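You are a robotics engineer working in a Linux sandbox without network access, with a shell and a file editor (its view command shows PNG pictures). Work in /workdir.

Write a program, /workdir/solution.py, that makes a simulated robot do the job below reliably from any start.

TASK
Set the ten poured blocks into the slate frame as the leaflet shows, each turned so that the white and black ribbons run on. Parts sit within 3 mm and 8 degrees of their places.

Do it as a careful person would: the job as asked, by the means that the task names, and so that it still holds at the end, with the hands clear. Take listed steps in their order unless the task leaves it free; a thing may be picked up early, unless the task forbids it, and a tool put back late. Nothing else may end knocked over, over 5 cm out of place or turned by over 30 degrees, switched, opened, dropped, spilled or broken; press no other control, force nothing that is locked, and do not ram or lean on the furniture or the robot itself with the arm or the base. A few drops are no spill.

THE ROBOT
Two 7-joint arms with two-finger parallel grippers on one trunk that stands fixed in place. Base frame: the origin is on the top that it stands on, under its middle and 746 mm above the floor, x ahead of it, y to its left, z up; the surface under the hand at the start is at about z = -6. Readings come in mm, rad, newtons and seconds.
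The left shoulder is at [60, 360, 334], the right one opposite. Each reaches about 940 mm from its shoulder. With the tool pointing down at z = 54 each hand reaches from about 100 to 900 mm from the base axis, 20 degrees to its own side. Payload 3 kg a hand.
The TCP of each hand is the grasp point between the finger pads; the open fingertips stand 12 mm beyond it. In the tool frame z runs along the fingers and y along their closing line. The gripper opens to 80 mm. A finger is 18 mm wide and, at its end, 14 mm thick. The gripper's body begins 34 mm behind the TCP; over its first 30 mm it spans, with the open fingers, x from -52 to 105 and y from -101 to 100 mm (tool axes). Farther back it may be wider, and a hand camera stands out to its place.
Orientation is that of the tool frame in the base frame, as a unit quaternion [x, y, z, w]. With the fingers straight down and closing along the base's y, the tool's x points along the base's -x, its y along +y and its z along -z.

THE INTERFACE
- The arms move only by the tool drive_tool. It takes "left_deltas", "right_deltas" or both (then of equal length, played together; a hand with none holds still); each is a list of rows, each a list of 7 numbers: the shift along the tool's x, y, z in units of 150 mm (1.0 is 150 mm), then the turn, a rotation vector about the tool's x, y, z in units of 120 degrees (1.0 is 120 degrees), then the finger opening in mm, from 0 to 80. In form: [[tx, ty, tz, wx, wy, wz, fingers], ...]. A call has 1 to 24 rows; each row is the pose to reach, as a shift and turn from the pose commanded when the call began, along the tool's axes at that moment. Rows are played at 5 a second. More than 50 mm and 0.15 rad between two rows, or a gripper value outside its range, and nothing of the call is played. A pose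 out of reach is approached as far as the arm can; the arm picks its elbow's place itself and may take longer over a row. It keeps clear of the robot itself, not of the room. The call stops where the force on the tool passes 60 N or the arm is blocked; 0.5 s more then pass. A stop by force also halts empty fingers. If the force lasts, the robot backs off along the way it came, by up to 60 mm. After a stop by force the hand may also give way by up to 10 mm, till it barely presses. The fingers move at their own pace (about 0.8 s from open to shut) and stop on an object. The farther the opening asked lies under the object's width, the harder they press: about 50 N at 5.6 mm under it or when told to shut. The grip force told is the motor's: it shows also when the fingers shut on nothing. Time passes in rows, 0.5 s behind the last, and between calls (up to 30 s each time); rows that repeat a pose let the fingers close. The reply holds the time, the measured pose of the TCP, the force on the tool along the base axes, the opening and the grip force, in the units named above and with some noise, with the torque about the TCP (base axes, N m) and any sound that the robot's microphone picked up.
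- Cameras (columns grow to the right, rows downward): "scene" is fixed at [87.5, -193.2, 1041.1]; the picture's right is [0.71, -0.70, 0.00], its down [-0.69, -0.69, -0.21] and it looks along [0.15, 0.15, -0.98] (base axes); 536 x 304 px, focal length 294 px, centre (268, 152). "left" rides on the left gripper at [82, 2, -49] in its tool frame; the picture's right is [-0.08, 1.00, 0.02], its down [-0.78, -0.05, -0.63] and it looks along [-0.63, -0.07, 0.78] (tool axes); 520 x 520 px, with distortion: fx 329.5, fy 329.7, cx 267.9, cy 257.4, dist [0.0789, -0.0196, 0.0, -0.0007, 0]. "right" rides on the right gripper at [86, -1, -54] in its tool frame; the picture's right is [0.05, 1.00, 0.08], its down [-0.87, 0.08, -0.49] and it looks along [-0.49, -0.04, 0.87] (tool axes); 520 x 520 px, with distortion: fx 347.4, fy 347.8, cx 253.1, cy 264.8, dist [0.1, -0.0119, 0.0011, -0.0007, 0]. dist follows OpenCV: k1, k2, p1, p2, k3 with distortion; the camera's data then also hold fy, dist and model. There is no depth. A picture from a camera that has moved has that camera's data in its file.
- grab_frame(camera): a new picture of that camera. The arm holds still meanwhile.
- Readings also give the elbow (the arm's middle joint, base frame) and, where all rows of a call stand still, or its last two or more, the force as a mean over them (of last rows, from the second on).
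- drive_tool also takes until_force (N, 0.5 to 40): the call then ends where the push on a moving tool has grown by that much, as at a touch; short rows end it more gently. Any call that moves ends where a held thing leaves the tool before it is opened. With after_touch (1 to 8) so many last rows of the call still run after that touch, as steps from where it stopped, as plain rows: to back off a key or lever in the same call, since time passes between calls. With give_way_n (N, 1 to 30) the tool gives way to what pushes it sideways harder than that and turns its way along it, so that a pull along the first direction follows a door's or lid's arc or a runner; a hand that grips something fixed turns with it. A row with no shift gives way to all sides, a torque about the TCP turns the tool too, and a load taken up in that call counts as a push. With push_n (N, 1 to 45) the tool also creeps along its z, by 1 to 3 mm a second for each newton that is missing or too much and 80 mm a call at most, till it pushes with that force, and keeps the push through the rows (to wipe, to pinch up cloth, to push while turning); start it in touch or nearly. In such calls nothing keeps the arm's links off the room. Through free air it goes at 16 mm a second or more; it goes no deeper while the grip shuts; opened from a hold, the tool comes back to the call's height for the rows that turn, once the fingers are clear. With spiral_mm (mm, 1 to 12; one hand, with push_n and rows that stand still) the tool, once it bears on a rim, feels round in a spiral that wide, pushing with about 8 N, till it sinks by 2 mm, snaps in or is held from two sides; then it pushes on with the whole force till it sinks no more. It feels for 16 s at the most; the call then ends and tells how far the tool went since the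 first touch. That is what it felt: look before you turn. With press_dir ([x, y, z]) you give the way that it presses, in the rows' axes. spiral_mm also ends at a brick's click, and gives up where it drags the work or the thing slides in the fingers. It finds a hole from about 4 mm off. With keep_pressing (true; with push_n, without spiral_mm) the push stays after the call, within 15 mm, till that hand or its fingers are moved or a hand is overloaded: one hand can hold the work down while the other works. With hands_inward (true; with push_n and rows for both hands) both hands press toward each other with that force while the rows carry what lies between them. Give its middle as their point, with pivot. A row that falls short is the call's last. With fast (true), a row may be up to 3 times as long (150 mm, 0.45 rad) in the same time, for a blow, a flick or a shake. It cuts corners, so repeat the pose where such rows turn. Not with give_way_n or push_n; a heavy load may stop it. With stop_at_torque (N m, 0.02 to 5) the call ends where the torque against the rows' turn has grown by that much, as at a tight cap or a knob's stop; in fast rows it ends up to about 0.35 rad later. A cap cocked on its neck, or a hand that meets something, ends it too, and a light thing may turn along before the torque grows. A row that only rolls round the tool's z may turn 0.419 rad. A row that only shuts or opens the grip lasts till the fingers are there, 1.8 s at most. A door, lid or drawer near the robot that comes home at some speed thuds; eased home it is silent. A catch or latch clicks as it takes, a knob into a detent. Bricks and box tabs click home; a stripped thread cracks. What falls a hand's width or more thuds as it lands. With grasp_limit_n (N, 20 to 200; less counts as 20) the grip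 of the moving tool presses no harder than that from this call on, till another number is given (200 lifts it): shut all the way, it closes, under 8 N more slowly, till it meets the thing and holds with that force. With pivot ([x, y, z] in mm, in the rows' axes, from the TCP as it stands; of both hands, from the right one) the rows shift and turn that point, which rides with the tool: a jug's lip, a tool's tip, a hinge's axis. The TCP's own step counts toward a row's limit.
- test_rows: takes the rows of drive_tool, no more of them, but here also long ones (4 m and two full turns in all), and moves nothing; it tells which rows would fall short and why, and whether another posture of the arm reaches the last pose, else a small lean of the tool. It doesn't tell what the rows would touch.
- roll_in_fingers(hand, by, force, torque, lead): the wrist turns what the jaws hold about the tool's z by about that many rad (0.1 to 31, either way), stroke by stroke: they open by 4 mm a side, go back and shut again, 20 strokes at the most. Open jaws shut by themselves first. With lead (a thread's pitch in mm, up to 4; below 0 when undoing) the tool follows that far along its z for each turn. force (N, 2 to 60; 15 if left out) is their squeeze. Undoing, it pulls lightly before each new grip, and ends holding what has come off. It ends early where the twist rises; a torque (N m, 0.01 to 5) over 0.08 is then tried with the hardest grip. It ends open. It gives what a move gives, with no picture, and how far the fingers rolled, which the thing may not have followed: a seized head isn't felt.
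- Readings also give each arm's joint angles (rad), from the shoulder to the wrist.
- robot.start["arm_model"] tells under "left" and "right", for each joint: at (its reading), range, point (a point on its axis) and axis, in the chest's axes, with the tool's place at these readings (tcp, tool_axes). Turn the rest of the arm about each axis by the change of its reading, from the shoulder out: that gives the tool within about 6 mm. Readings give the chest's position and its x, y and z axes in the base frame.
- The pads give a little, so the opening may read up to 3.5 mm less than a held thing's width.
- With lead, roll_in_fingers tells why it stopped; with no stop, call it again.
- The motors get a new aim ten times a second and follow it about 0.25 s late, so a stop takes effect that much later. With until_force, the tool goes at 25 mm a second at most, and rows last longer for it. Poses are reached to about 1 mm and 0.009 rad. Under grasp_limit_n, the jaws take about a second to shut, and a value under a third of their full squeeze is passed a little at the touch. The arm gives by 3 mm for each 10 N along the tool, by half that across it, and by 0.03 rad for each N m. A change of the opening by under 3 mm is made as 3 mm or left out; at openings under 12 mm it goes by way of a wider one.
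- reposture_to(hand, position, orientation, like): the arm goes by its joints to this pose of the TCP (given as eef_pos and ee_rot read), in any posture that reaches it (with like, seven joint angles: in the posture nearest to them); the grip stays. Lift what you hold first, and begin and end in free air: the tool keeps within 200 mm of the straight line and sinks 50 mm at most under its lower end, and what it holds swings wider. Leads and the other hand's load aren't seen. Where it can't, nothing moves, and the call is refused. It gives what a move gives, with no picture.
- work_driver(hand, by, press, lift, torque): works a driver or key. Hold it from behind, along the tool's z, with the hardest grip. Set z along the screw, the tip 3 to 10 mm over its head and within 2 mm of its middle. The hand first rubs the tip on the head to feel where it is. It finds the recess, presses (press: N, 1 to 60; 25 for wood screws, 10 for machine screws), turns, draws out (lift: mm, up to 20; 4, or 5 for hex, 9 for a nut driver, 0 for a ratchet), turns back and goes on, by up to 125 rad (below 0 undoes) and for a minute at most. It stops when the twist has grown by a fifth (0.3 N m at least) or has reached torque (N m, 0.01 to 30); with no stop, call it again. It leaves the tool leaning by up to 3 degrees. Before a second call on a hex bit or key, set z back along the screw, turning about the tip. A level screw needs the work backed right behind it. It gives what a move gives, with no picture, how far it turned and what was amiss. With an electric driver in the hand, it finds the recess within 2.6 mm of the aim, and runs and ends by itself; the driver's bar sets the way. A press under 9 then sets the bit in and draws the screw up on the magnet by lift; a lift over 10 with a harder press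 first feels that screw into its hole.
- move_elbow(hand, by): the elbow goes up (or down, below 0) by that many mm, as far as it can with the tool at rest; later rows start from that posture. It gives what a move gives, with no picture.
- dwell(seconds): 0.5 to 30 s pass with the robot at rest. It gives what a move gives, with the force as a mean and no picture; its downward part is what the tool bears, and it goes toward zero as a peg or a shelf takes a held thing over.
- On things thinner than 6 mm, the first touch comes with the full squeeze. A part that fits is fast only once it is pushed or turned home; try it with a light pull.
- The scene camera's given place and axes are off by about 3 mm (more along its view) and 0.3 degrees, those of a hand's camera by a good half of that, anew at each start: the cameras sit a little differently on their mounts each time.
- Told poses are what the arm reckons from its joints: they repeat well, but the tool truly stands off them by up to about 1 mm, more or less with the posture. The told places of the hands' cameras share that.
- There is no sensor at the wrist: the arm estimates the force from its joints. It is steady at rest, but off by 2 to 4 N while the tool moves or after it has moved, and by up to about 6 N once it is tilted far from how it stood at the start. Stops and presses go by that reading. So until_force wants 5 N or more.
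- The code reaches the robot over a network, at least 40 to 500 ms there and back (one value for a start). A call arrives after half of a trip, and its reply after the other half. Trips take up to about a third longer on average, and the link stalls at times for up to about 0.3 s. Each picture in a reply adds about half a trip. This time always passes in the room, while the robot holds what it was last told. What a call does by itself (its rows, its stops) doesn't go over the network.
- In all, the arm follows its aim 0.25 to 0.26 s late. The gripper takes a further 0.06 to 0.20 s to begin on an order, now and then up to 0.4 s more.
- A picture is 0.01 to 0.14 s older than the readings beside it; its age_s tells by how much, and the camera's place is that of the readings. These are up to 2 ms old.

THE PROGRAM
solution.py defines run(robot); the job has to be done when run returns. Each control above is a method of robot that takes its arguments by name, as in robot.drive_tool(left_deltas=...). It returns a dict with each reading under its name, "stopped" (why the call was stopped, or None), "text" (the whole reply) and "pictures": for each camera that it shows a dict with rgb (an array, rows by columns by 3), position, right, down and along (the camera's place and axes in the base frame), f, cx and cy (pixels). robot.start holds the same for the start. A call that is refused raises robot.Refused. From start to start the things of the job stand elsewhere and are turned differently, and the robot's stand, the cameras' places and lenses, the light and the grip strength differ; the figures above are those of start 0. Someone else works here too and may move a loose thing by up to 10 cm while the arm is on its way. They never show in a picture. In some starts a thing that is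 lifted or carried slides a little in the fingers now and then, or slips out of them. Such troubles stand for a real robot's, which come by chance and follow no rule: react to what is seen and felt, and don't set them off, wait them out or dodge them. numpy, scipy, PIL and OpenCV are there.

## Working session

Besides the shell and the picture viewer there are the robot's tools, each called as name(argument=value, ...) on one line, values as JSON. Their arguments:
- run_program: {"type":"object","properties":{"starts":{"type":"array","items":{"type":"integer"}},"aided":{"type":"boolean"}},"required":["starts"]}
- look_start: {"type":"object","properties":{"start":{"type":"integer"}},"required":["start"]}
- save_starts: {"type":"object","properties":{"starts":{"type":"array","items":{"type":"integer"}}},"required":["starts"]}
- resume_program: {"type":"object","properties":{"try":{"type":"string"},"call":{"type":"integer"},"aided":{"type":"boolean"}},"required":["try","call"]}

Start 0 reads:
t: 0.0
left_eef_pos: [460.7, 271.4, 291.7]
left_ee_rot: [0.0, 1.0, 0.0, 0.001]
left_contact_force: [0.0, 0.0, 0.0]
left_moment: [0.0, 0.0, 0.0]
left_opening: 80.0
left_finger_force: 0.0
left_joint angles: [0.0, -0.375, 0.213, 2.567, 0.096, 0.942, 0.143]
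left_elbow: [19.0, 342.9, 658.0]
right_eef_pos: [606.5, -208.7, 286.2]
right_ee_rot: [0.0, 1.0, 0.0, 0.0]
right_contact_force: [0.0, 0.0, 0.0]
right_moment: [0.0, 0.0, 0.0]
right_opening: 80.0
right_finger_force: 0.1
right_joint angles: [0.183, 0.105, 0.089, 2.061, -0.01, 0.977, 0.278]
right_elbow: [171.1, -332.0, 639.9]
chest position: [0.2, 0.1, 334.0]
chest axes: [[1.0, -0.0001, 0.0], [0.0001, 1.0, 0.0], [0.0, 0.0, 1.0]]
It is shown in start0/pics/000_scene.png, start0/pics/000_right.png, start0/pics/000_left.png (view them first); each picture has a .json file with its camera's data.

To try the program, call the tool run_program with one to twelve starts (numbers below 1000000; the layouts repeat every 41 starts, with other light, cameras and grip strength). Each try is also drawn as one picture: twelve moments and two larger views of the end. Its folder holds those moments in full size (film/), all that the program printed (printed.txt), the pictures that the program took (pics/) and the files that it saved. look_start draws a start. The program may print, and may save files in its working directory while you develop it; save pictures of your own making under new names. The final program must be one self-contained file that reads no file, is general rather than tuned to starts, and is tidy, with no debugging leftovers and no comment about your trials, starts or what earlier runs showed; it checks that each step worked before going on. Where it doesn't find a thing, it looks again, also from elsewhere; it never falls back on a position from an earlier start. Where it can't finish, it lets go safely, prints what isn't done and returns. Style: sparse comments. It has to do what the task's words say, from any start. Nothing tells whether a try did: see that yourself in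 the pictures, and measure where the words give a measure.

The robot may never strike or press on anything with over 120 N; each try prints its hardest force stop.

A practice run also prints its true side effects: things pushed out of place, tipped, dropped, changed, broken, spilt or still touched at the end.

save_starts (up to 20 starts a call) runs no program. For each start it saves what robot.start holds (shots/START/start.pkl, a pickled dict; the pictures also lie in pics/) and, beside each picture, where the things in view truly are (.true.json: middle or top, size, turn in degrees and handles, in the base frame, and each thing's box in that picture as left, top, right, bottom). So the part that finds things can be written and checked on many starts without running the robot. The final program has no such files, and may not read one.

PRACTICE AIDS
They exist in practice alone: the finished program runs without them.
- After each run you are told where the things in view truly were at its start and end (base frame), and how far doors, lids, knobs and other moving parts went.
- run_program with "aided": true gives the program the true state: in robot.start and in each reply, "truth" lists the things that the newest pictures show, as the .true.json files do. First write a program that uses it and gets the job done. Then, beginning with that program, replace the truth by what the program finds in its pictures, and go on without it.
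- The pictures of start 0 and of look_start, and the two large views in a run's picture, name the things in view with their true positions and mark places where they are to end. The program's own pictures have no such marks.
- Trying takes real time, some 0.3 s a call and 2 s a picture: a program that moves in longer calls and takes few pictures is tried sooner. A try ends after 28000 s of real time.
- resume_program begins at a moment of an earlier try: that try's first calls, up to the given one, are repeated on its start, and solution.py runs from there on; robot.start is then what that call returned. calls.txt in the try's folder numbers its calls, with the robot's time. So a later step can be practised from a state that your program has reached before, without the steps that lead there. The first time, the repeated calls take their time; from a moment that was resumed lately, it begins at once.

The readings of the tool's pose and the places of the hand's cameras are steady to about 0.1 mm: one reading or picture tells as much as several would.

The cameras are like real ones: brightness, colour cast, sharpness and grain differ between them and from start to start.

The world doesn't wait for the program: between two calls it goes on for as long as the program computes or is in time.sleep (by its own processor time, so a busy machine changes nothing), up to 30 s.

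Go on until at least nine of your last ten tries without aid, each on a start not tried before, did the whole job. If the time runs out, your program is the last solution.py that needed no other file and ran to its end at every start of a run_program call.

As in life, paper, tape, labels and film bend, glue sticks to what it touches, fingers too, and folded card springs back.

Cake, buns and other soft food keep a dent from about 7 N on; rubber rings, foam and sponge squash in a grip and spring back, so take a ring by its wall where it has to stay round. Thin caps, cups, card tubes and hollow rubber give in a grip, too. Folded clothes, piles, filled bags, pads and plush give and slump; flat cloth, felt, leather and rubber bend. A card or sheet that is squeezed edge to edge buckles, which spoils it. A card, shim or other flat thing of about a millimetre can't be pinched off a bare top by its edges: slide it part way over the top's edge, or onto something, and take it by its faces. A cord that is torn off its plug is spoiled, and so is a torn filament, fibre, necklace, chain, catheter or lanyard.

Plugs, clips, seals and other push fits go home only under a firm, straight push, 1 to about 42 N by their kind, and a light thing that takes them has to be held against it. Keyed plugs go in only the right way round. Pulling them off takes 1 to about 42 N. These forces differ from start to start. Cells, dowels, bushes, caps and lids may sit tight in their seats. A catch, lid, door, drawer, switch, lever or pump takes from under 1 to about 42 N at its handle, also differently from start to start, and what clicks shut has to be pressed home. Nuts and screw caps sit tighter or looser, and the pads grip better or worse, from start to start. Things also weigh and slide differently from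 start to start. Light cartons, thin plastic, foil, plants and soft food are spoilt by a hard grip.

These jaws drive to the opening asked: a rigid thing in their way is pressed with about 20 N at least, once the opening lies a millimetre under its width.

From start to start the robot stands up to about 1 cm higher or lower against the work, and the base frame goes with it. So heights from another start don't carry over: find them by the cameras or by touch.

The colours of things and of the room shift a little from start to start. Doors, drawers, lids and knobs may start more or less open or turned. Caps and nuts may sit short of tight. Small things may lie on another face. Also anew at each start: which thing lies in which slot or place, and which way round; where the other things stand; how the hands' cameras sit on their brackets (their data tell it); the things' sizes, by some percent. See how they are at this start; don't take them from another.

```bash
cd /workdir; ls -laR . | head -50; for f in start0/pics/*.json; do echo $f; cat $f; echo; done; nproc; free -g; python3 -c "import cv2, numpy, scipy, sys; print(cv2.__version__, numpy.__version__, scipy.__version__, sys.version)"
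```

```text
.:
total 16
drwxr-xr-x  4 agent agent 4096 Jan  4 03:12 .
drwxr-xr-x 22 root  root  4096 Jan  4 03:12 ..
drwxr-xr-x  2 agent agent 4096 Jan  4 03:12 pics
drwxr-xr-x  3 agent agent 4096 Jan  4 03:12 start0

./pics:
total 8
drwxr-xr-x 2 agent agent 4096 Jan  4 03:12 .
drwxr-xr-x 4 agent agent 4096 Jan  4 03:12 ..

./start0:
total 12
drwxr-xr-x 3 agent agent 4096 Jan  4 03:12 .
drwxr-xr-x 4 agent agent 4096 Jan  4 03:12 ..
drwxr-xr-x 2 agent agent 4096 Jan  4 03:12 pics

./start0/pics:
total 1028
drwxr-xr-x 2 agent agent   4096 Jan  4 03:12 .
drwxr-xr-x 3 agent agent   4096 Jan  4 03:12 ..
-rw-r--r-- 1 agent agent    273 Jan  1  1970 000_left.json
-rw-r--r-- 1 agent agent 401432 Jan  1  1970 000_left.png
-rw-r--r-- 1 agent agent    273 Jan  1  1970 000_right.json
-rw-r--r-- 1 agent agent 337820 Jan  1  1970 000_right.png
-rw-r--r-- 1 agent agent    195 Jan  1  1970 000_scene.json
-rw-r--r-- 1 agent agent 286390 Jan  1  1970 000_scene.png
start0/pics/000_left.json
{"position": [380.9, 273.4, 340.1], "right": [0.0774, 0.9968, -0.0218], "down": [0.7758, -0.0465, 0.6292], "along": [0.6262, -0.0657, -0.7769], "f": 329.5, "cx": 267.9, "cy": 257.4, "fy": 329.7, "dist": [0.0789, -0.0196, 0.0, -0.0007, 0], "model": "radial", "age_s": 0.043}
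start0/pics/000_right.json
{"position": [521.6, -209.9, 339.7], "right": [-0.0475, 0.9957, -0.079], "down": [0.8687, 0.0803, 0.4886], "along": [0.4929, -0.0454, -0.8689], "f": 347.4, "cx": 253.1, "cy": 264.8, "fy": 347.8, "dist": [0.1, -0.0119, 0.0011, -0.0007, 0], "model": "radial", "age_s": 0.053}
start0/pics/000_scene.json
{"position": [87.5, -193.2, 1041.1], "right": [0.7095, -0.7047, 0.0], "down": [-0.6886, -0.6933, -0.2126], "along": [0.1498, 0.1508, -0.9771], "f": 294.0, "cx": 268.0, "cy": 152.0, "age_s": 0.06}
2
               total        used        free      shared  buff/cache   available
Mem:               3           0           3           0           0           3
Swap:              0           0           0
4.12.0 2.3.5 1.16.1 3.13.15 (main, Aug  5 2026, 12:25:43) [GCC 15.3.0]
```

View /workdir/start0/pics/000_scene.png

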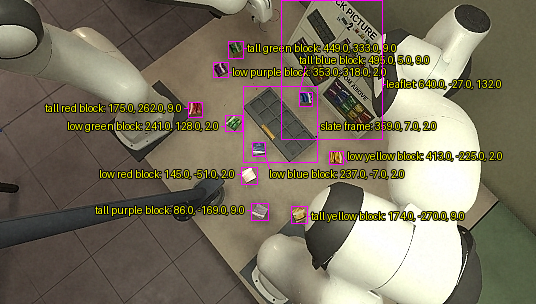

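View /workdir/start0/pics/000_right.png

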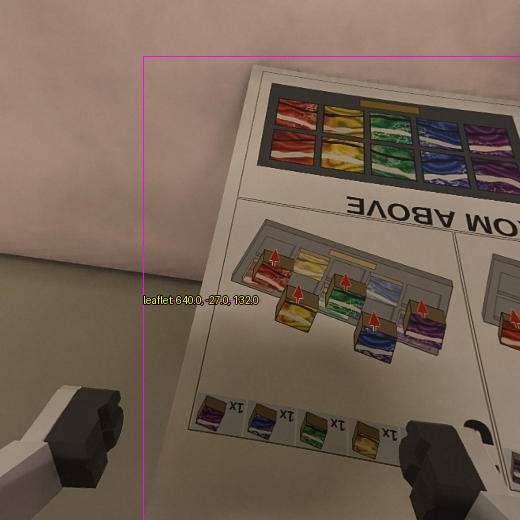

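View /workdir/start0/pics/000_left.png

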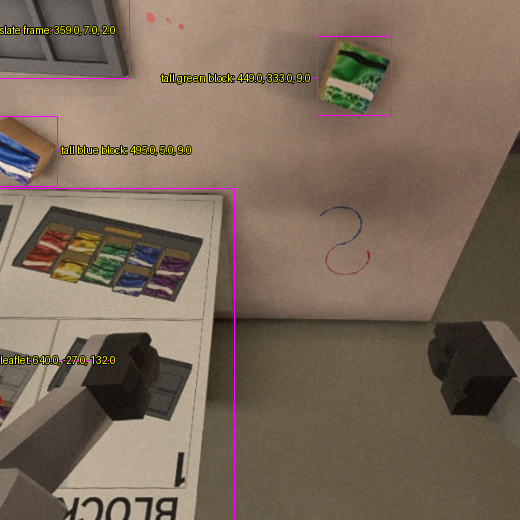

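save_starts(starts=[0,1,2,3,4,5,6,7,8,9,10,11,12,13,14,15,16,17,18,19])

```text
shots/0: start.pkl, pics/000_scene.true.json, pics/000_right.true.json, pics/000_left.true.json
shots/1: start.pkl, pics/000_scene.true.json, pics/000_right.true.json, pics/000_left.true.json
shots/2: start.pkl, pics/000_scene.true.json, pics/000_right.true.json, pics/000_left.true.json
shots/3: start.pkl, pics/000_scene.true.json, pics/000_right.true.json, pics/000_left.true.json
shots/4: start.pkl, pics/000_scene.true.json, pics/000_right.true.json, pics/000_left.true.json
shots/5: start.pkl, pics/000_scene.true.json, pics/000_right.true.json, pics/000_left.true.json
shots/6: start.pkl, pics/000_scene.true.json, pics/000_right.true.json, pics/000_left.true.json
shots/7: start.pkl, pics/000_scene.true.json, pics/000_right.true.json, pics/000_left.true.json
shots/8: start.pkl, pics/000_scene.true.json, pics/000_right.true.json, pics/000_left.true.json
shots/9: start.pkl, pics/000_scene.true.json, pics/000_right.true.json, pics/000_left.true.json
shots/10: start.pkl, pics/000_scene.true.json, pics/000_right.true.json, pics/000_left.true.json
shots/11: start.pkl, pics/000_scene.true.json, pics/000_right.true.json, pics/000_left.true.json
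shots/12: start.pkl, pics/000_scene.true.json, pics/000_right.true.json, pics/000_left.true.json
shots/13: start.pkl, pics/000_scene.true.json, pics/000_right.true.json, pics/000_left.true.json
shots/14: start.pkl, pics/000_scene.true.json, pics/000_right.true.json, pics/000_left.true.json
shots/15: start.pkl, pics/000_scene.true.json, pics/000_right.true.json, pics/000_left.true.json
shots/16: start.pkl, pics/000_scene.true.json, pics/000_right.true.json, pics/000_left.true.json
shots/17: start.pkl, pics/000_scene.true.json, pics/000_right.true.json, pics/000_left.true.json
shots/18: start.pkl, pics/000_scene.true.json, pics/000_right.true.json, pics/000_left.true.json
shots/19: start.pkl, pics/000_scene.true.json, pics/000_right.true.json, pics/000_left.true.json
```

look_start(start=1)

```text
t: 0.0
left_eef_pos: [503.3, 445.0, 275.8]
left_ee_rot: [0.0, 1.0, 0.0, 0.0]
left_contact_force: [0.0, 0.0, 0.0]
left_moment: [0.0, 0.0, 0.0]
left_opening: 80.0
left_finger_force: 0.0
left_joint angles: [-0.206, -0.215, 0.016, 2.466, 0.003, 0.89, -0.192]
left_elbow: [72.9, 361.0, 660.1]
right_eef_pos: [526.6, 35.4, 296.9]
right_ee_rot: [0.001, 1.0, 0.0, 0.0]
right_contact_force: [0.0, 0.0, 0.0]
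right_moment: [0.0, 0.0, 0.0]
right_opening: 80.0
right_finger_force: 0.1
right_joint angles: [0.611, 0.222, 0.099, 1.873, -0.024, 1.047, 0.721]
right_elbow: [177.9, -267.9, 623.9]
chest position: [0.1, 0.1, 334.2]
chest axes: [[1.0, 0.0, 0.0], [0.0, 1.0, 0.0], [0.0, 0.0, 1.0]]
head pan, tilt: [-0.119, 1.108]
pictures: runs/002_start1/pics/000_scene.png, runs/002_start1/pics/000_right.png, runs/002_start1/pics/000_left.png
```

```bash
cd /workdir; ls shots/0 shots/0/pics; cat shots/0/pics/000_scene.true.json; echo; cat shots/0/pics/000_left.true.json; echo; python3 -c "
import pickle
d=pickle.load(open('shots/0/start.pkl','rb'))
for k,v in d.items():
    if k=='pictures':
        for c,p in v.items(): print(c,{a:(b if a!='rgb' else b.shape) for a,b in p.items()})
    else: print(k,repr(v))
"
```

```text
shots/0:
pics
start.pkl

shots/0/pics:
000_left.json
000_left.png
000_left.true.json
000_right.json
000_right.png
000_right.true.json
000_scene.json
000_scene.png
000_scene.true.json
{"time_s": 0.0, "things": [{"name": "slate frame", "centre": [359.0, 7.0, 2.0], "size": [267.0, 129.0, 18.0], "yaw": -96.0, "tilt": 0, "foot_top_z": [-6.0, 11.0], "box": [243, 86, 317, 162]}, {"name": "low purple block", "centre": [353.0, 318.0, 2.0], "size": [43.0, 43.0, 17.0], "yaw": -106.0, "tilt": 0, "foot_top_z": [-6.0, 10.0], "box": [213, 62, 228, 77]}, {"name": "tall purple block", "centre": [86.0, -169.0, 9.0], "size": [43.0, 43.0, 31.0], "yaw": 106.0, "tilt": 0, "foot_top_z": [-6.0, 24.0], "box": [251, 203, 268, 220]}, {"name": "tall blue block", "centre": [495.0, 5.0, 9.0], "size": [43.0, 43.0, 31.0], "yaw": -135.0, "tilt": 0, "foot_top_z": [-6.0, 24.0], "box": [299, 92, 312, 106]}, {"name": "low blue block", "centre": [237.0, -7.0, 2.0], "size": [43.0, 43.0, 17.0], "yaw": 143.0,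 "tilt": 0, "foot_top_z": [-6.0, 10.0], "box": [252, 142, 265, 156]}, {"name": "low green block", "centre": [241.0, 128.0, 2.0], "size": [43.0, 43.0, 17.0], "yaw": 9.0, "tilt": 0, "foot_top_z": [-6.0, 10.0], "box": [225, 115, 242, 131]}, {"name": "tall green block", "centre": [449.0, 333.0, 9.0], "size": [43.0, 43.0, 31.0], "yaw": -112.0, "tilt": 0, "foot_top_z": [-6.0, 24.0], "box": [228, 41, 243, 58]}, {"name": "tall yellow block", "centre": [174.0, -270.0, 9.0], "size": [43.0, 43.0, 31.0], "yaw": -21.0, "tilt": 0, "foot_top_z": [-6.0, 24.0], "box": [291, 206, 307, 223]}, {"name": "low yellow block", "centre": [413.0, -225.0, 2.0], "size": [43.0, 43.0, 17.0], "yaw": -139.0, "tilt": 0, "foot_top_z": [-6.0, 10.0], "box": [329, 151, 343, 164]}, {"name": "low red block", "centre": [145.0, -51.0, 2.0], "size": [43.0, 43.0, 17.0], "yaw": -16.0, "tilt": 0, "foot_top_z": [-6.0, 10.0], "box": [241, 167, 257, 184]}, {"name": "tall red block", "centre": [175.0, 262.0, 9.0], "size": [43.0, 43.0, 31.0], "yaw": 53.0, "tilt": 0, "foot_top_z": [-6.0, 24.0], "box": [188, 102, 202, 117]}, {"name": "leaflet", "centre": [640.0, -27.0, 132.0], "size": [437.0, 200.0, 276.0], "yaw": -95.0, "tilt": 0, "foot_top_z": [-6.0, 270.0], "box": [281, 0, 382, 139]}]}
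{"time_s": 0.0, "things": [{"name": "slate frame", "centre": [359.0, 7.0, 2.0], "size": [267.0, 129.0, 18.0], "yaw": -96.0, "tilt": 0, "foot_top_z": [-6.0, 11.0], "box": [-8, -18, 129, 78]}, {"name": "low purple block", "centre": [353.0, 318.0, 2.0], "size": [43.0, 43.0, 17.0], "yaw": -106.0, "tilt": 0, "foot_top_z": [-6.0, 10.0]}, {"name": "tall purple block", "centre": [86.0, -169.0, 9.0], "size": [43.0, 43.0, 31.0], "yaw": 106.0, "tilt": 0, "foot_top_z": [-6.0, 24.0]}, {"name": "tall blue block", "centre": [495.0, 5.0, 9.0], "size": [43.0, 43.0, 31.0], "yaw": -135.0, "tilt": 0, "foot_top_z": [-6.0, 24.0], "box": [-3, 116, 57, 186]}, {"name": "low blue block", "centre": [237.0, -7.0, 2.0], "size": [43.0, 43.0, 17.0], "yaw": 143.0, "tilt": 0, "foot_top_z": [-6.0, 10.0]}, {"name": "low green block", "centre": [241.0, 128.0, 2.0], "size": [43.0, 43.0, 17.0], "yaw": 9.0, "tilt": 0, "foot_top_z": [-6.0, 10.0]}, {"name": "tall green block", "centre": [449.0, 333.0, 9.0], "size": [43.0, 43.0, 31.0], "yaw": -112.0, "tilt": 0, "foot_top_z": [-6.0, 24.0], "box": [317, 36, 391, 115]}, {"name": "tall yellow block", "centre": [174.0, -270.0, 9.0], "size": [43.0, 43.0, 31.0], "yaw": -21.0, "tilt": 0, "foot_top_z": [-6.0, 24.0]}, {"name": "low yellow block", "centre": [413.0, -225.0, 2.0], "size": [43.0, 43.0, 17.0], "yaw": -139.0, "tilt": 0, "foot_top_z": [-6.0, 10.0]}, {"name": "low red block", "centre": [145.0, -51.0, 2.0], "size": [43.0, 43.0, 17.0], "yaw": -16.0, "tilt": 0, "foot_top_z": [-6.0, 10.0]}, {"name": "tall red block", "centre": [175.0, 262.0, 9.0], "size": [43.0, 43.0, 31.0], "yaw": 53.0, "tilt": 0, "foot_top_z": [-6.0, 24.0]}, {"name": "leaflet", "centre": [640.0, -27.0, 132.0], "size": [437.0, 200.0, 276.0], "yaw": -95.0, "tilt": 0, "foot_top_z": [-6.0, 270.0], "box":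 [-8, 188, 234, 533]}]}
stopped None
text 't: 0.0\nleft_eef_pos: [460.7, 271.4, 291.7]\nleft_ee_rot: [0.0, 1.0, 0.0, 0.001]\nleft_contact_force: [0.0, 0.0, 0.0]\nleft_moment: [0.0, 0.0, 0.0]\nleft_opening: 80.0\nleft_finger_force: 0.0\nleft_joint angles: [0.0, -0.375, 0.213, 2.567, 0.096, 0.942, 0.143]\nleft_elbow: [19.0, 342.9, 658.0]\nright_eef_pos: [606.5, -208.7, 286.2]\nright_ee_rot: [0.0, 1.0, 0.0, 0.0]\nright_contact_force: [0.0, 0.0, 0.0]\nright_moment: [0.0, 0.0, 0.0]\nright_opening: 80.0\nright_finger_force: 0.1\nright_joint angles: [0.183, 0.105, 0.089, 2.061, -0.01, 0.977, 0.278]\nright_elbow: [171.1, -332.0, 639.9]\nchest position: [0.2, 0.1, 334.0]\nchest axes: [[1.0, -0.0001, 0.0], [0.0001, 1.0, 0.0], [0.0, 0.0, 1.0]]'
t 0.0
left_eef_pos [460.7, 271.4, 291.7]
left_ee_rot [0.0, 1.0, 0.0, 0.001]
left_contact_force [0.0, 0.0, 0.0]
left_moment [0.0, 0.0, 0.0]
left_opening 80.0
left_finger_force 0.0
left_joint angles [0.0, -0.375, 0.213, 2.567, 0.096, 0.942, 0.143]
left_elbow [19.0, 342.9, 658.0]
right_eef_pos [606.5, -208.7, 286.2]
right_ee_rot [0.0, 1.0, 0.0, 0.0]
right_contact_force [0.0, 0.0, 0.0]
right_moment [0.0, 0.0, 0.0]
right_opening 80.0
right_finger_force 0.1
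right_joint angles [0.183, 0.105, 0.089, 2.061, -0.01, 0.977, 0.278]
right_elbow [171.1, -332.0, 639.9]
chest position [0.2, 0.1, 334.0]
chest axes [[1.0, -0.0001, 0.0], [0.0001, 1.0, 0.0], [0.0, 0.0, 1.0]]
scene {'position': array([  87.5, -193.2, 1041.1]), 'right': array([ 0.7095, -0.7047,  0.    ]), 'down': array([-0.6886, -0.6933, -0.2126]), 'along': array([ 0.1498,  0.1508, -0.9771]), 'f': 294.0, 'cx': 268.0, 'cy': 152.0, 'age_s': 0.06, 'rgb': (304, 536, 3)}
right {'position': array([ 521.6, -209.9,  339.7]), 'right': array([-0.0475,  0.9957, -0.079 ]), 'down': array([0.8687, 0.0803, 0.4886]), 'along': array([ 0.4929, -0.0454, -0.8689]), 'f': 347.4, 'cx': 253.1, 'cy': 264.8, 'fy': 347.8, 'dist': array([ 0.1   , -0.0119,  0.0011, -0.0007,  0.    ]), 'model': 'radial', 'age_s': 0.053, 'rgb': (520, 520, 3)}
left {'position': array([380.9, 273.4, 340.1]), 'right': array([ 0.0774,  0.9968, -0.0218]), 'down': array([ 0.7758, -0.0465,  0.6292]), 'along': array([ 0.6262, -0.0657, -0.7769]), 'f': 329.5, 'cx': 267.9, 'cy': 257.4, 'fy': 329.7, 'dist': array([ 0.0789, -0.0196,  0.    , -0.0007,  0.    ]), 'model': 'radial', 'age_s': 0.043, 'rgb': (520, 520, 3)}
arm_model {'left': {'at': [0.00052, -0.37594, 0.21276, 2.56825, 0.09599, 0.94265, 0.14312], 'range': [[-2.86234, 2.86234], [-1.72788, 1.72788], [-2.86234, 2.86234], [0.10472, 3.03687], [-2.86234, 2.86234], [-0.57596, 3.12414], [-3.64774, 2.07694]], 'point': [[60.0, 360.0, 0.0], [60.0, 360.0, 0.0], [-56.0, 360.1, 294.0], [19.0, 342.6, 323.6], [373.4, 283.8, 164.8], [373.4, 283.8, 164.8], [460.6, 271.3, 57.9]], 'axis': [[0.0, 0.0, -1.0], [0.0005, 1.0, 0.0], [0.3672, -0.0002, -0.9302], [0.1969, 0.9774, 0.0775], [-0.8016, 0.1149, 0.5867], [0.1419, 0.9899, -0.0001], [-0.0012, 0.0003, 1.0]], 'slides': [False, False, False, False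, False, False, False], 'tcp': [460.7, 271.3, -42.1], 'tool_axes': [[-1.0, -0.0008, -0.0012], [-0.0008, 1.0, -0.0003], [0.0012, -0.0003, -1.0]]}, 'right': {'at': [0.18378, 0.10385, 0.08831, 2.06141, -0.01117, 0.97686, 0.27821], 'range': [[-2.86234, 2.86234], [-1.72788, 1.72788], [-2.86234, 2.86234], [0.10472, 3.03687], [-2.86234, 2.86234], [-0.57596, 3.12414], [-3.64774, 2.07694]], 'point': [[60.0, -360.0, 0.0], [60.0, -360.0, 0.0], [92.2, -354.0, 314.3], [171.3, -331.9, 305.8], [521.9, -232.9, 159.2], [521.9, -232.9, 159.2], [606.5, -208.7, 52.2]], 'axis': [[0.0, 0.0, 1.0], [-0.1827, 0.9832, 0.0], [0.102, 0.019, 0.9946], [-0.2683, 0.9633, 0.0092], [0.7969, 0.2273, -0.5597], [-0.2743, 0.9616, -0.0001], [0.0, -0.0001, -1.0]], 'slides': [False, False, False, False, False, False, False], 'tcp': [606.5, -208.7, -47.8], 'tool_axes': [[-1.0, 0.0004, 0.0], [0.0004, 1.0, -0.0001], [0.0, -0.0001, -1.0]]}}
```

View /workdir/runs/002_start1/pics/000_scene.png

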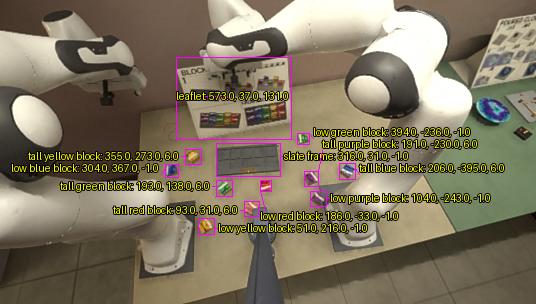

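View /workdir/runs/002_start1/pics/000_right.png

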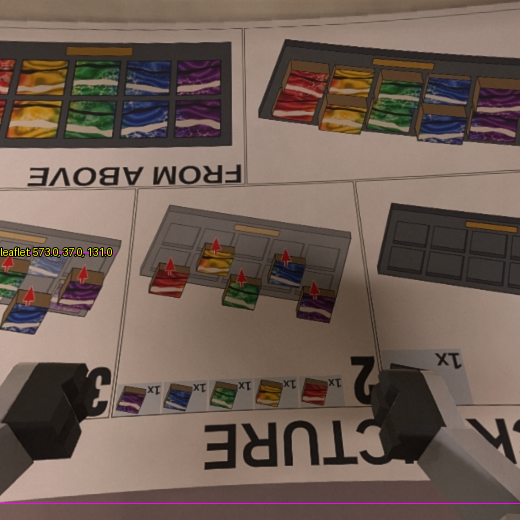

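```bash
cd /workdir; mkdir -p dev view; cat > dev/sheet.py <<'E'
import pickle, numpy as np, cv2, sys
def load(s): return pickle.load(open(f'/workdir/shots/{s}/start.pkl','rb'))
def sheet(ims, cols):
    h=max(i.shape[0] for i in ims); w=max(i.shape[1] for i in ims)
    rows=(len(ims)+cols-1)//cols
    out=np.zeros((rows*h,cols*w,3),np.uint8)
    for k,i in enumerate(ims):
        out[k//cols*h:k//cols*h+i.shape[0],k%cols*w:k%cols*w+i.shape[1]]=i
    return out
def save(p,im): cv2.imwrite(p,im[...,::-1])
if __name__=='__main__':
    save('/workdir/view/scenes_a.png',sheet([load(s)['pictures']['scene']['rgb'] for s in range(12)],3))
    save('/workdir/view/right_a.png',sheet([load(s)['pictures']['right']['rgb'][::-1,::-1] for s in range(9)],3))
    save('/workdir/view/left_a.png',sheet([load(s)['pictures']['left']['rgb'][::-1,::-1] for s in range(9)],3))
E
python3 dev/sheet.py
```

```text
(no output)
```

save_starts(starts=[20,21,22,23,24,25,26,27,28,29,30,31,32,33,34,35,36,37,38,39])

```text
shots/20: start.pkl, pics/000_scene.true.json, pics/000_right.true.json, pics/000_left.true.json
shots/21: start.pkl, pics/000_scene.true.json, pics/000_right.true.json, pics/000_left.true.json
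shots/22: start.pkl, pics/000_scene.true.json, pics/000_right.true.json, pics/000_left.true.json
shots/23: start.pkl, pics/000_scene.true.json, pics/000_right.true.json, pics/000_left.true.json
shots/24: start.pkl, pics/000_scene.true.json, pics/000_right.true.json, pics/000_left.true.json
shots/25: start.pkl, pics/000_scene.true.json, pics/000_right.true.json, pics/000_left.true.json
shots/26: start.pkl, pics/000_scene.true.json, pics/000_right.true.json, pics/000_left.true.json
shots/27: start.pkl, pics/000_scene.true.json, pics/000_right.true.json, pics/000_left.true.json
shots/28: start.pkl, pics/000_scene.true.json, pics/000_right.true.json, pics/000_left.true.json
shots/29: start.pkl, pics/000_scene.true.json, pics/000_right.true.json, pics/000_left.true.json
shots/30: start.pkl, pics/000_scene.true.json, pics/000_right.true.json, pics/000_left.true.json
shots/31: start.pkl, pics/000_scene.true.json, pics/000_right.true.json, pics/000_left.true.json
shots/32: start.pkl, pics/000_scene.true.json, pics/000_right.true.json, pics/000_left.true.json
shots/33: start.pkl, pics/000_scene.true.json, pics/000_right.true.json, pics/000_left.true.json
shots/34: start.pkl, pics/000_scene.true.json, pics/000_right.true.json, pics/000_left.true.json
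shots/35: start.pkl, pics/000_scene.true.json, pics/000_right.true.json, pics/000_left.true.json
shots/36: start.pkl, pics/000_scene.true.json, pics/000_right.true.json, pics/000_left.true.json
shots/37: start.pkl, pics/000_scene.true.json, pics/000_right.true.json, pics/000_left.true.json
shots/38: start.pkl, pics/000_scene.true.json, pics/000_right.true.json, pics/000_left.true.json
shots/39: start.pkl, pics/000_scene.true.json, pics/000_right.true.json, pics/000_left.true.json
```

View /workdir/view/scenes_a.png

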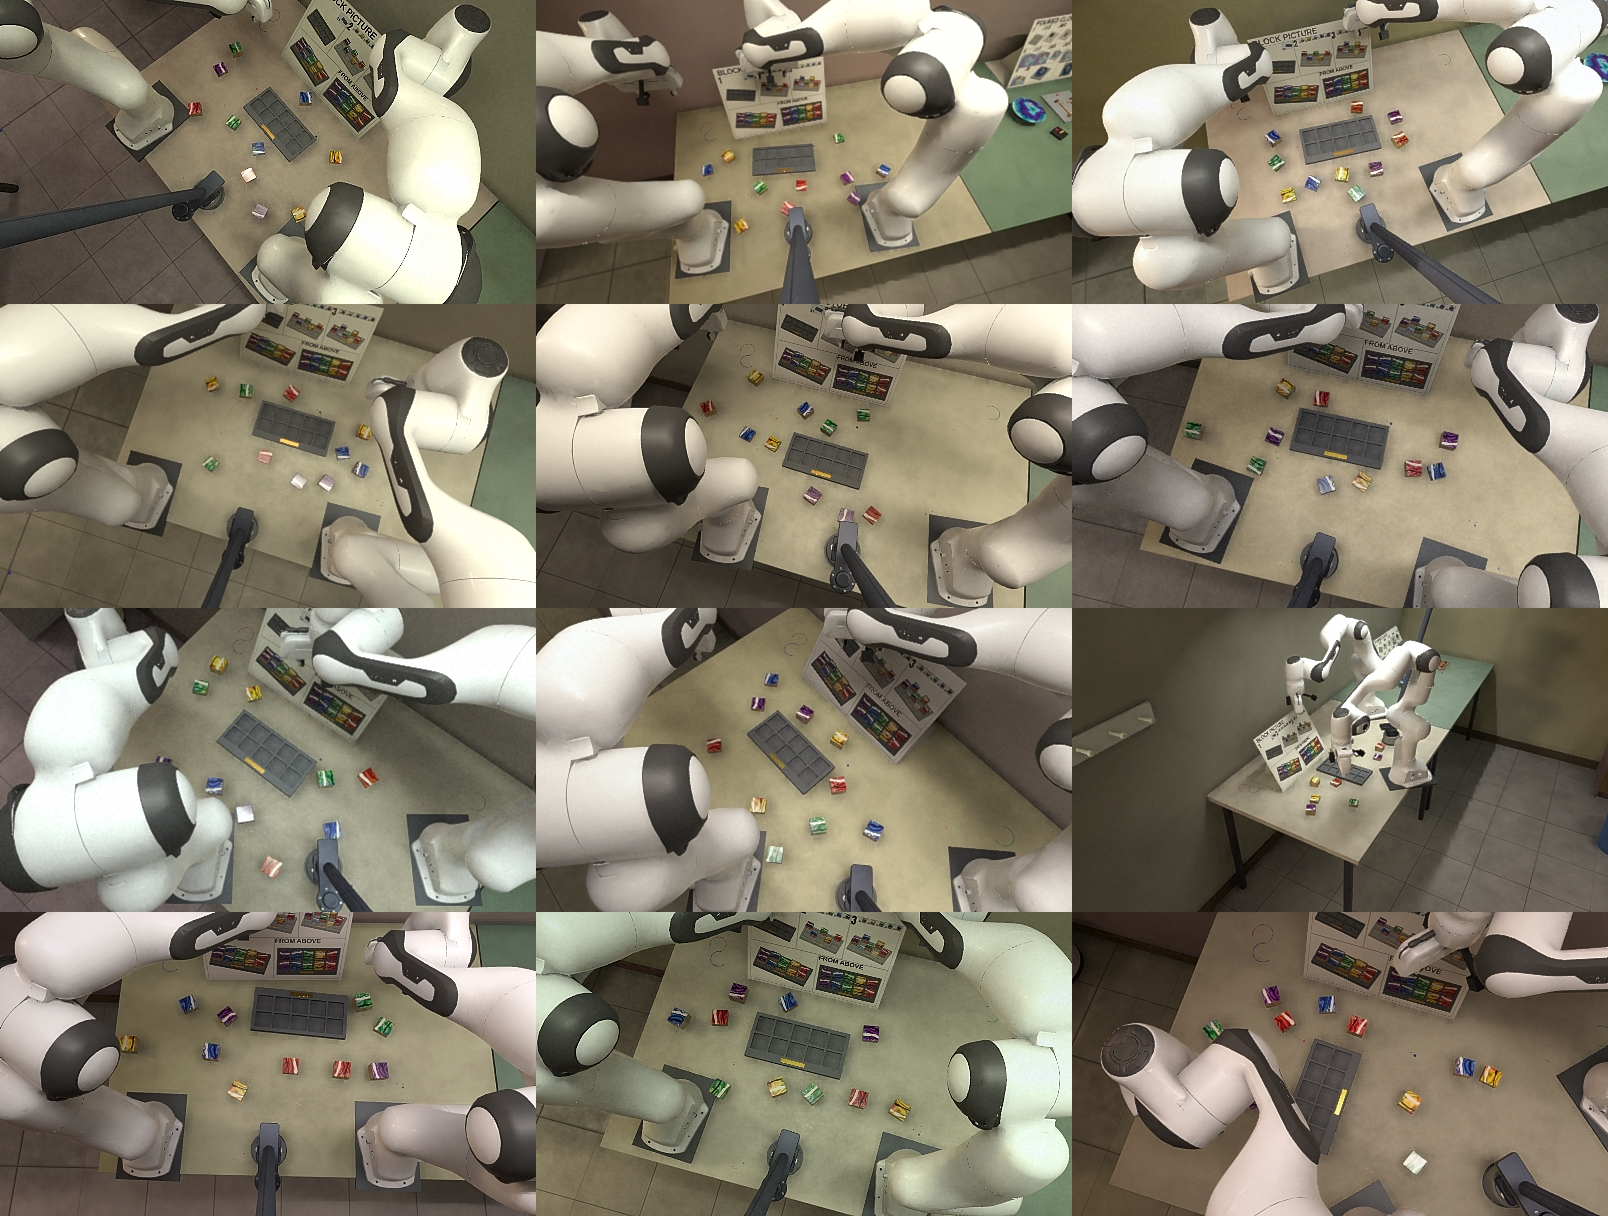

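View /workdir/view/right_a.png

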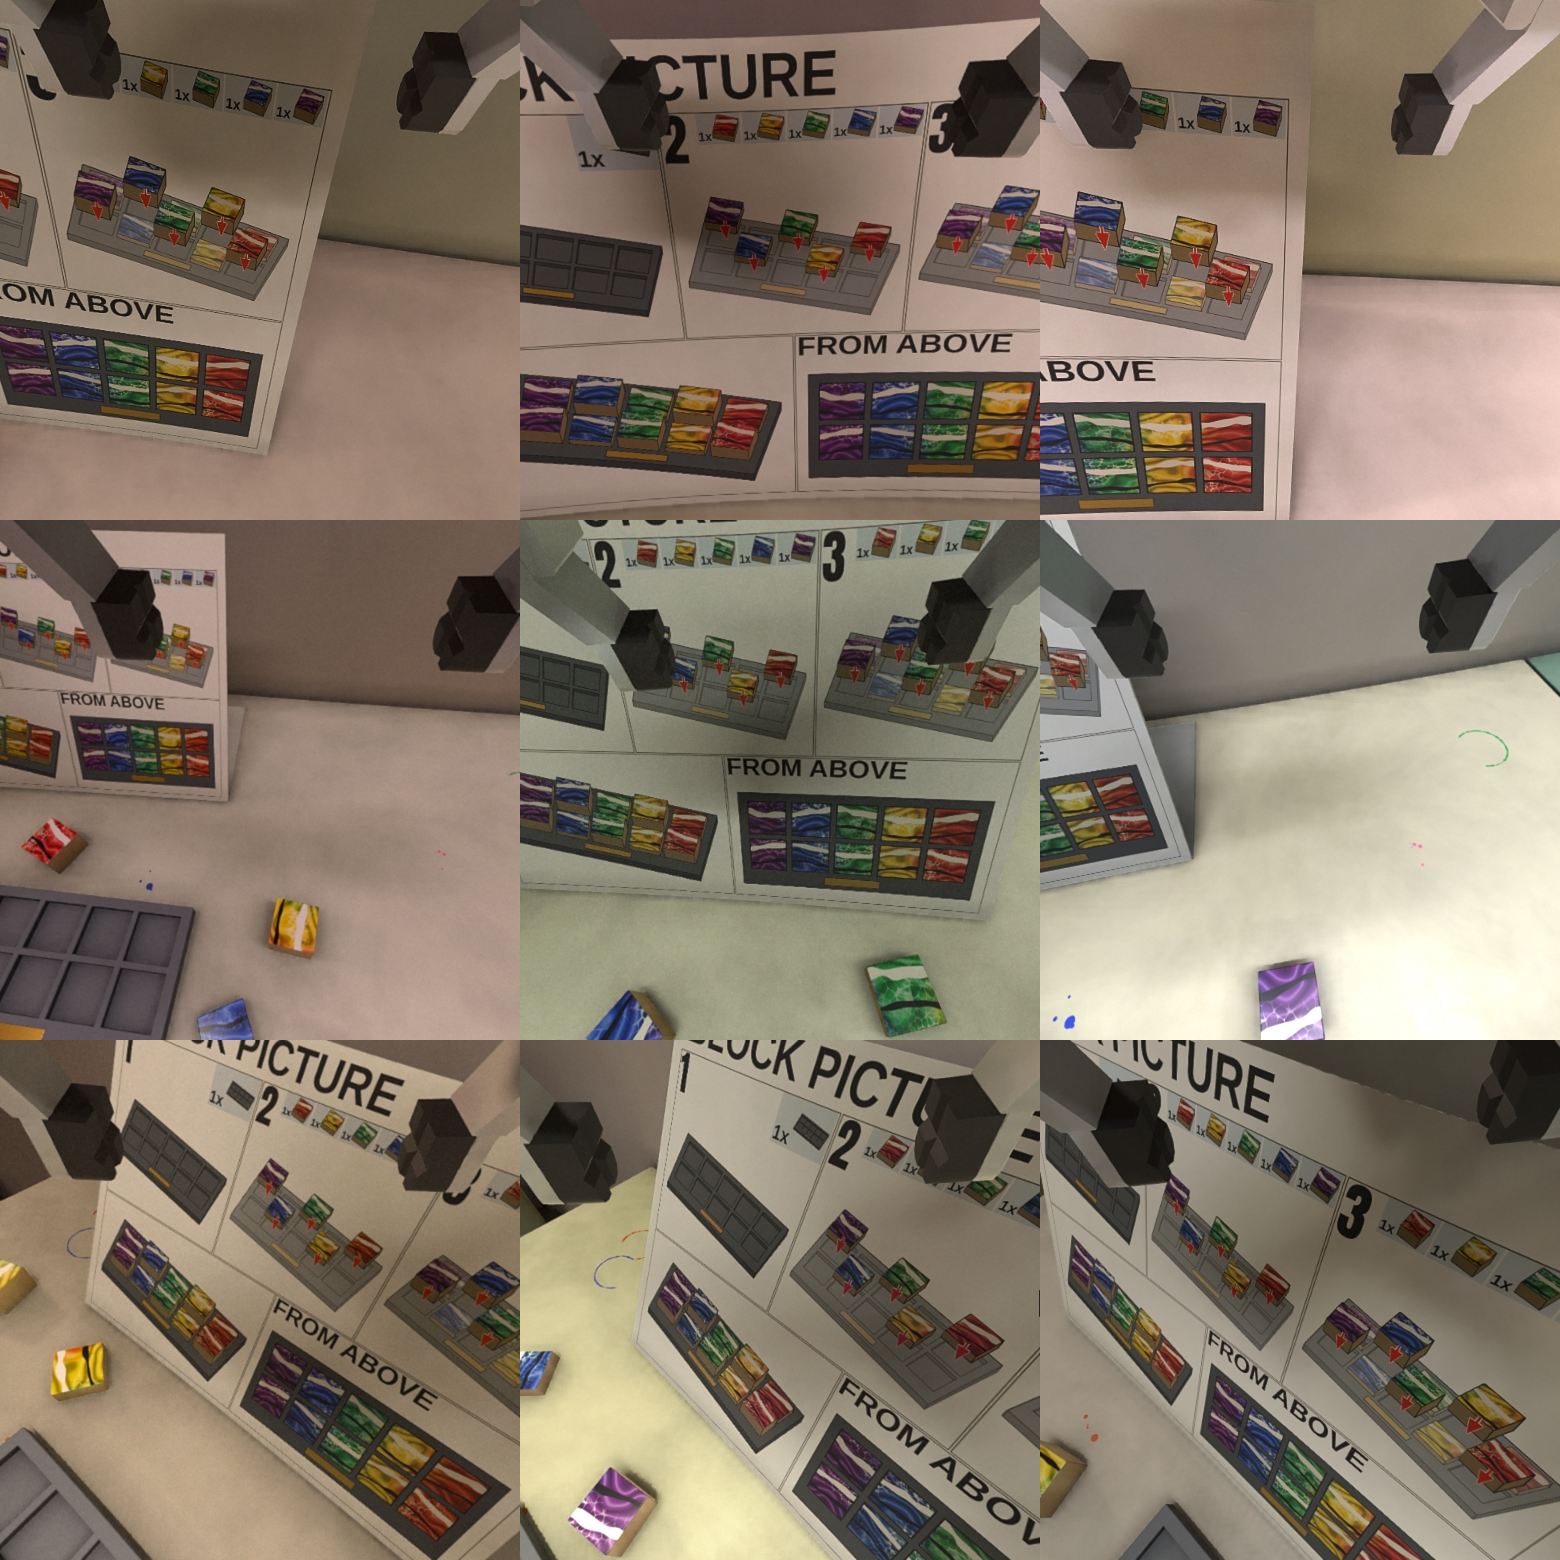

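```bash
cd /workdir; cat > dev/stats.py <<'E'
import json, pickle, numpy as np
for s in range(40):
    T={}
    for c in ['scene','left','right']:
        for t in json.load(open(f'shots/{s}/pics/000_{c}.true.json'))['things']:
            T.setdefault(t['name'],t)
    d=pickle.load(open(f'shots/{s}/start.pkl','rb'))
    f=T['slate frame']; l=T['leaflet']
    B=[t for n,t in T.items() if 'block' in n]
    P=np.array([b['centre'][:2] for b in B])
    D=np.linalg.norm(P[:,None]-P[None],axis=2)+np.eye(len(B))*1e3
    print(s,len(T),'F',f['centre'],f['size'],f['yaw'],f['foot_top_z'],'L',l['centre'],l['size'],l['yaw'],'sz',sorted(set(tuple(b['size']) for b in B)),'tilt',set(b['tilt'] for b in B),'mind %.0f'%D.min(),'x',P[:,0].min(),P[:,0].max(),'y',P[:,1].min(),P[:,1].max(),'cam',d['pictures']['scene']['position'],d['pictures']['scene']['f'], [n for n in T if 'block' not in n and n not in('slate frame','leaflet')])
E
python3 dev/stats.py | sed 's/\.0//g'
```

```text
0 12 F [359, 7, 2] [267, 129, 18] -96 [-6, 11] L [640, -27, 132] [437, 200, 276] -95 sz [(43, 43, 17), (43, 43, 31)] tilt {0} mind 97 x 86 495 y -270 333 cam [  87.5 -193.2 1041.1] 294 []
1 12 F [316, 31, -1] [276, 133, 18] -92 [-10, 9] L [573, 37, 131] [447, 205, 282] -84 sz [(44, 44, 17), (44, 44, 32)] tilt {0} mind 88 x 51 394 y -395 367 cam [-97.9  -7.3 892.6] 218.7 []
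2 12 F [364, -5, 7] [308, 149, 20] -96 [-3, 18] L [641, -3, 135] [438, 201, 277] -93 sz [(50, 50, 19), (50, 50, 36)] tilt {0} mind 90 x 134 479 y -255 263 cam [ -14.2  127.6 1015.5] 268.4 []
3 12 F [375, -84, 6] [268, 129, 18] -92 [-3, 15] L [666, -34, 124] [401, 184, 254] -90 sz [(43, 43, 17), (43, 43, 31)] tilt {0} mind 83 x 182 492 y -342 235 cam [ 169.9  -47.7 1034.4] 296.2 []
4 12 F [281, 92, 8] [267, 129, 18] -98 [-1, 17] L [651, 104, 139] [443, 203, 280] -97 sz [(43, 43, 17), (43, 43, 31)] tilt {0} mind 83 x 105 559 y -80 533 cam [-76.3 103.6 989. ] 307 []
5 12 F [354, 60, 5] [279, 135, 19] -84 [-4, 14] L [650, 81, 137] [448, 205, 283] -84 sz [(45, 45, 18), (45, 45, 32)] tilt {0} mind 71 x 195 455 y -252 481 cam [  81.3  -31.7 1076.9] 365.6 []
6 12 F [350, 167, 8] [296, 143, 20] -128 [-2, 18] L [594, 1, 136] [438, 201, 277] -127 sz [(48, 48, 19), (48, 48, 34)] tilt {0} mind 99 x 0 658 y -151 494 cam [5000e-01 1.6240e+02 1703e+03] 348.5 []
7 12 F [416, 218, 9] [275, 132, 18] -133 [0, 18] L [628, -25, 143] [452, 207, 286] -135 sz [(44, 44, 17), (44, 44, 32)] tilt {0} mind 107 x 93 680 y -44 460 cam [ -35.1  143.1 1003.9] 344.4 []
8 9 F [345, 241, 2] [276, 133, 18] -42 [-7, 12] L [613, 121, 129] [429, 197, 271] -132 sz [(44, 44, 17), (44, 44, 32)] tilt {0} mind 89 x 95 574 y 77 518 cam [ 767.1 1996.3 1346. ] 417.6 []
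9 12 F [438, -83, 6] [307, 148, 20] 86 [-4, 16] L [660, 10, 139] [454, 208, 287] -88 sz [(49, 49, 19), (49, 49, 35)] tilt {0} mind 105 x 175 480 y -356 458 cam [1.6900e+01 2000e-01 1854e+03] 348.8 []
10 12 F [339, 66, 5] [310, 149, 21] -87 [-6, 15] L [624, 79, 134] [443, 203, 280] -87 sz [(50, 50, 19), (50, 50, 36)] tilt {0} mind 101 x 135 468 y -292 455 cam [  45.5  -45.2 1090.6] 356.3 []
11 12 F [405, 287, 3] [267, 129, 18] -48 [-6, 12] L [625, -37, 125] [414, 190, 261] -136 sz [(43, 43, 17), (43, 43, 31)] tilt {0} mind 71 x 151 695 y -111 445 cam [ 257.1  312.1 1050.2] 417.6 []
12 12 F [426, 23, 9] [308, 149, 20] -86 [-2, 19] L [683, 39, 121] [389, 178, 246] -93 sz [(50, 50, 19), (50, 50, 36)] tilt {0} mind 91 x 177 599 y -358 326 cam [ -25.2 -174.8 1092.1] 341.7 []
13 12 F [390, 2, 8] [274, 132, 18] -88 [-1, 17] L [672, 81, 123] [393, 180, 248] -89 sz [(44, 44, 17), (44, 44, 32)] tilt {0} mind 83 x 142 518 y -241 344 cam [ 138.6  -27.1 1059.9] 367.4 []
14 12 F [331, 251, 3] [270, 130, 18] -24 [-6, 12] L [642, -28, 133] [440, 202, 278] -138 sz [(43, 43, 17), (43, 43, 31)] tilt {0} mind 114 x 49 686 y -45 536 cam [ 283.5  402.  1103.6] 390.8 []
15 12 F [477, 165, 7] [274, 132, 18] -148 [-2, 16] L [550, -61, 139] [448, 205, 283] -138 sz [(44, 44, 17), (44, 44, 32)] tilt {0} mind 70 x 46 779 y -61 401 cam [826.3 942.2 650. ] 412.7 []
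16 12 F [368, 228, 2] [272, 131, 18] -90 [-7, 11] L [654, 301, 128] [428, 196, 270] -89 sz [(44, 44, 17), (44, 44, 31)] tilt {0} mind 91 x 220 533 y -138 616 cam [  -6.2    4.3 1013. ] 376.3 []
17 12 F [296, 62, 4] [282, 136, 19] 58 [-6, 13] L [569, -109, 122] [403, 185, 255] -135 sz [(45, 45, 18), (45, 45, 33)] tilt {0} mind 84 x 98 742 y -152 440 cam [  83.   211.7 1053. ] 417.6 []
18 12 F [317, 138, 1] [295, 142, 20] -84 [-9, 11] L [633, 114, 121] [411, 188, 259] -82 sz [(47, 47, 19), (47, 47, 34)] tilt {0} mind 92 x 117 506 y -160 536 cam [ 116.5 -214.9 1061.6] 357.8 []
19 12 F [360, -26, 2] [279, 135, 19] -83 [-8, 11] L [598, -32, 130] [435, 199, 275] -94 sz [(45, 45, 18), (45, 45, 32)] tilt {0} mind 93 x 126 476 y -312 392 cam [-107.1  -79.6 1381.7] 417.6 []
20 12 F [379, 74, 1] [270, 130, 18] 136 [-8, 10] L [664, 90, 125] [422, 194, 267] -92 sz [(43, 43, 17), (43, 43, 31)] tilt {0} mind 74 x 144 475 y -228 546 cam [  59.4   70.4 1136. ] 314.2 []
21 12 F [387, 263, 3] [297, 143, 20] 144 [-7, 13] L [574, -96, 117] [392, 180, 248] -141 sz [(48, 48, 19), (48, 48, 34)] tilt {0} mind 116 x 148 801 y -129 452 cam [ 315.8  354.2 1054.1] 372.7 []
22 12 F [378, -46, 1] [291, 140, 19] -91 [-9, 10] L [651, 29, 132] [448, 206, 283] -88 sz [(47, 47, 18), (47, 47, 34)] tilt {0} mind 83 x 204 498 y -274 294 cam [ 160.5   63.6 1003. ] 342.1 []
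23 12 F [378, -11, 2] [268, 129, 18] -166 [-7, 11] L [677, -48, 117] [392, 180, 248] -88 sz [(43, 43, 17), (43, 43, 31)] tilt {0} mind 77 x 172 613 y -345 310 cam [  56.4  -43.7 1063. ] 324.3 []
24 12 F [238, -71, 6] [272, 131, 18] 177 [-3, 15] L [599, -158, 126] [408, 187, 258] -93 sz [(44, 44, 17), (44, 44, 31)] tilt {0} mind 81 x 180 495 y -378 310 cam [ -66.3   63.  1009.7] 417.6 []
25 12 F [390, 119, 6] [310, 149, 21] -94 [-4, 17] L [683, 56, 128] [417, 191, 264] -98 sz [(50, 50, 19), (50, 50, 36)] tilt {0} mind 97 x 155 545 y -314 388 cam [ 67.2 -21.9 988.8] 417.6 []
26 12 F [320, 47, 3] [265, 128, 18] -86 [-6, 12] L [588, -30, 125] [415, 190, 262] -92 sz [(43, 43, 17), (43, 43, 31)] tilt {0} mind 94 x 61 453 y -399 278 cam [  20.3   64.2 1155.8] 308.8 []
27 12 F [399, -25, 5] [276, 133, 18] -84 [-4, 14] L [650, 68, 121] [397, 182, 251] -86 sz [(44, 44, 17), (44, 44, 32)] tilt {0} mind 80 x 199 555 y -390 469 cam [  25.6  -71.3 1053.5] 417.6 []
28 12 F [399, 9, 4] [307, 148, 20] -88 [-7, 14] L [675, 77, 132] [438, 201, 277] -85 sz [(49, 49, 19), (49, 49, 35)] tilt {0} mind 102 x 137 558 y -336 270 cam [  94.7  -45.8 1085.3] 318.4 []
29 12 F [384, 190, 7] [299, 144, 20] -132 [-3, 17] L [619, 10, 133] [430, 197, 272] -131 sz [(48, 48, 19), (48, 48, 34)] tilt {0} mind 75 x 103 690 y -71 525 cam [ -34.1  160.2 1049.4] 320 []
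30 12 F [348, 64, 4] [287, 139, 19] -92 [-6, 13] L [662, 22, 117] [390, 179, 247] -89 sz [(46, 46, 18), (46, 46, 33)] tilt {0} mind 65 x 124 582 y -218 317 cam [ 106.   -23.4 1107.4] 315.7 []
31 12 F [428, 172, 8] [265, 128, 18] -149 [-1, 17] L [626, -3, 140] [448, 205, 283] -137 sz [(43, 43, 17), (43, 43, 31)] tilt {0} mind 85 x -26 642 y -110 472 cam [ 345.7  452.2 1058.4] 290.1 []
32 12 F [397, 63, 8] [304, 146, 20] 74 [-2, 18] L [667, 12, 141] [452, 207, 286] -87 sz [(49, 49, 19), (49, 49, 35)] tilt {0} mind 86 x 149 470 y -295 346 cam [  42.4  -76.9 1002.1] 387.6 []
33 12 F [296, -73, 5] [288, 139, 19] 177 [-5, 14] L [678, -31, 127] [418, 192, 264] -84 sz [(46, 46, 18), (46, 46, 33)] tilt {0} mind 76 x 227 634 y -427 326 cam [  -4.3   12.1 1023.7] 417.6 []
34 12 F [278, 330, 5] [285, 138, 19] -178 [-5, 14] L [632, 343, 118] [388, 178, 245] -88 sz [(46, 46, 18), (46, 46, 33)] tilt {0} mind 95 x 104 481 y -115 600 cam [-373.2 1198.6  799.7] 417.6 []
35 12 F [340, -105, 2] [291, 140, 19] 85 [-8, 12] L [673, -142, 124] [416, 191, 263] -95 sz [(47, 47, 18), (47, 47, 34)] tilt {0} mind 78 x 44 521 y -391 249 cam [-124.4  102.7 1031.7] 397.6 []
36 12 F [361, -68, 4] [274, 132, 18] -90 [-6, 13] L [670, -101, 117] [389, 178, 245] -93 sz [(44, 44, 17), (44, 44, 32)] tilt {0} mind 92 x 154 547 y -463 267 cam [ -86.  -146.5 1102.2] 300.2 []
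37 12 F [408, 11, 3] [283, 137, 19] -86 [-7, 12] L [601, 94, 116] [390, 179, 246] -86 sz [(46, 46, 18), (46, 46, 33)] tilt {0} mind 75 x 62 607 y -308 332 cam [ -24.6  -86.6 1054.9] 344.4 []
38 12 F [334, -45, 9] [278, 134, 18] -82 [0, 18] L [598, -9, 138] [437, 200, 276] -86 sz [(45, 45, 18), (45, 45, 32)] tilt {0} mind 90 x 108 399 y -432 343 cam [ -86.5    1.5 1115.5] 417.6 []
39 12 F [412, 34, 6] [300, 145, 20] -46 [-4, 16] L [677, 0, 119] [389, 178, 246] -95 sz [(48, 48, 19), (48, 48, 35)] tilt {0} mind 86 x 96 482 y -399 355 cam [ -61.6  128.4 1065.5] 403.4 []
```

```bash
cd /workdir; cat > dev/s2.py <<'E'
import sys; sys.path.insert(0,'dev')
from sheet import *
save('/workdir/view/scenes_b.png',sheet([load(s)['pictures']['scene']['rgb'] for s in range(12,27)],3))
save('/workdir/view/scenes_c.png',sheet([load(s)['pictures']['scene']['rgb'] for s in range(27,40)],3))
E
python3 dev/s2.py
```

```text
(no output)
```

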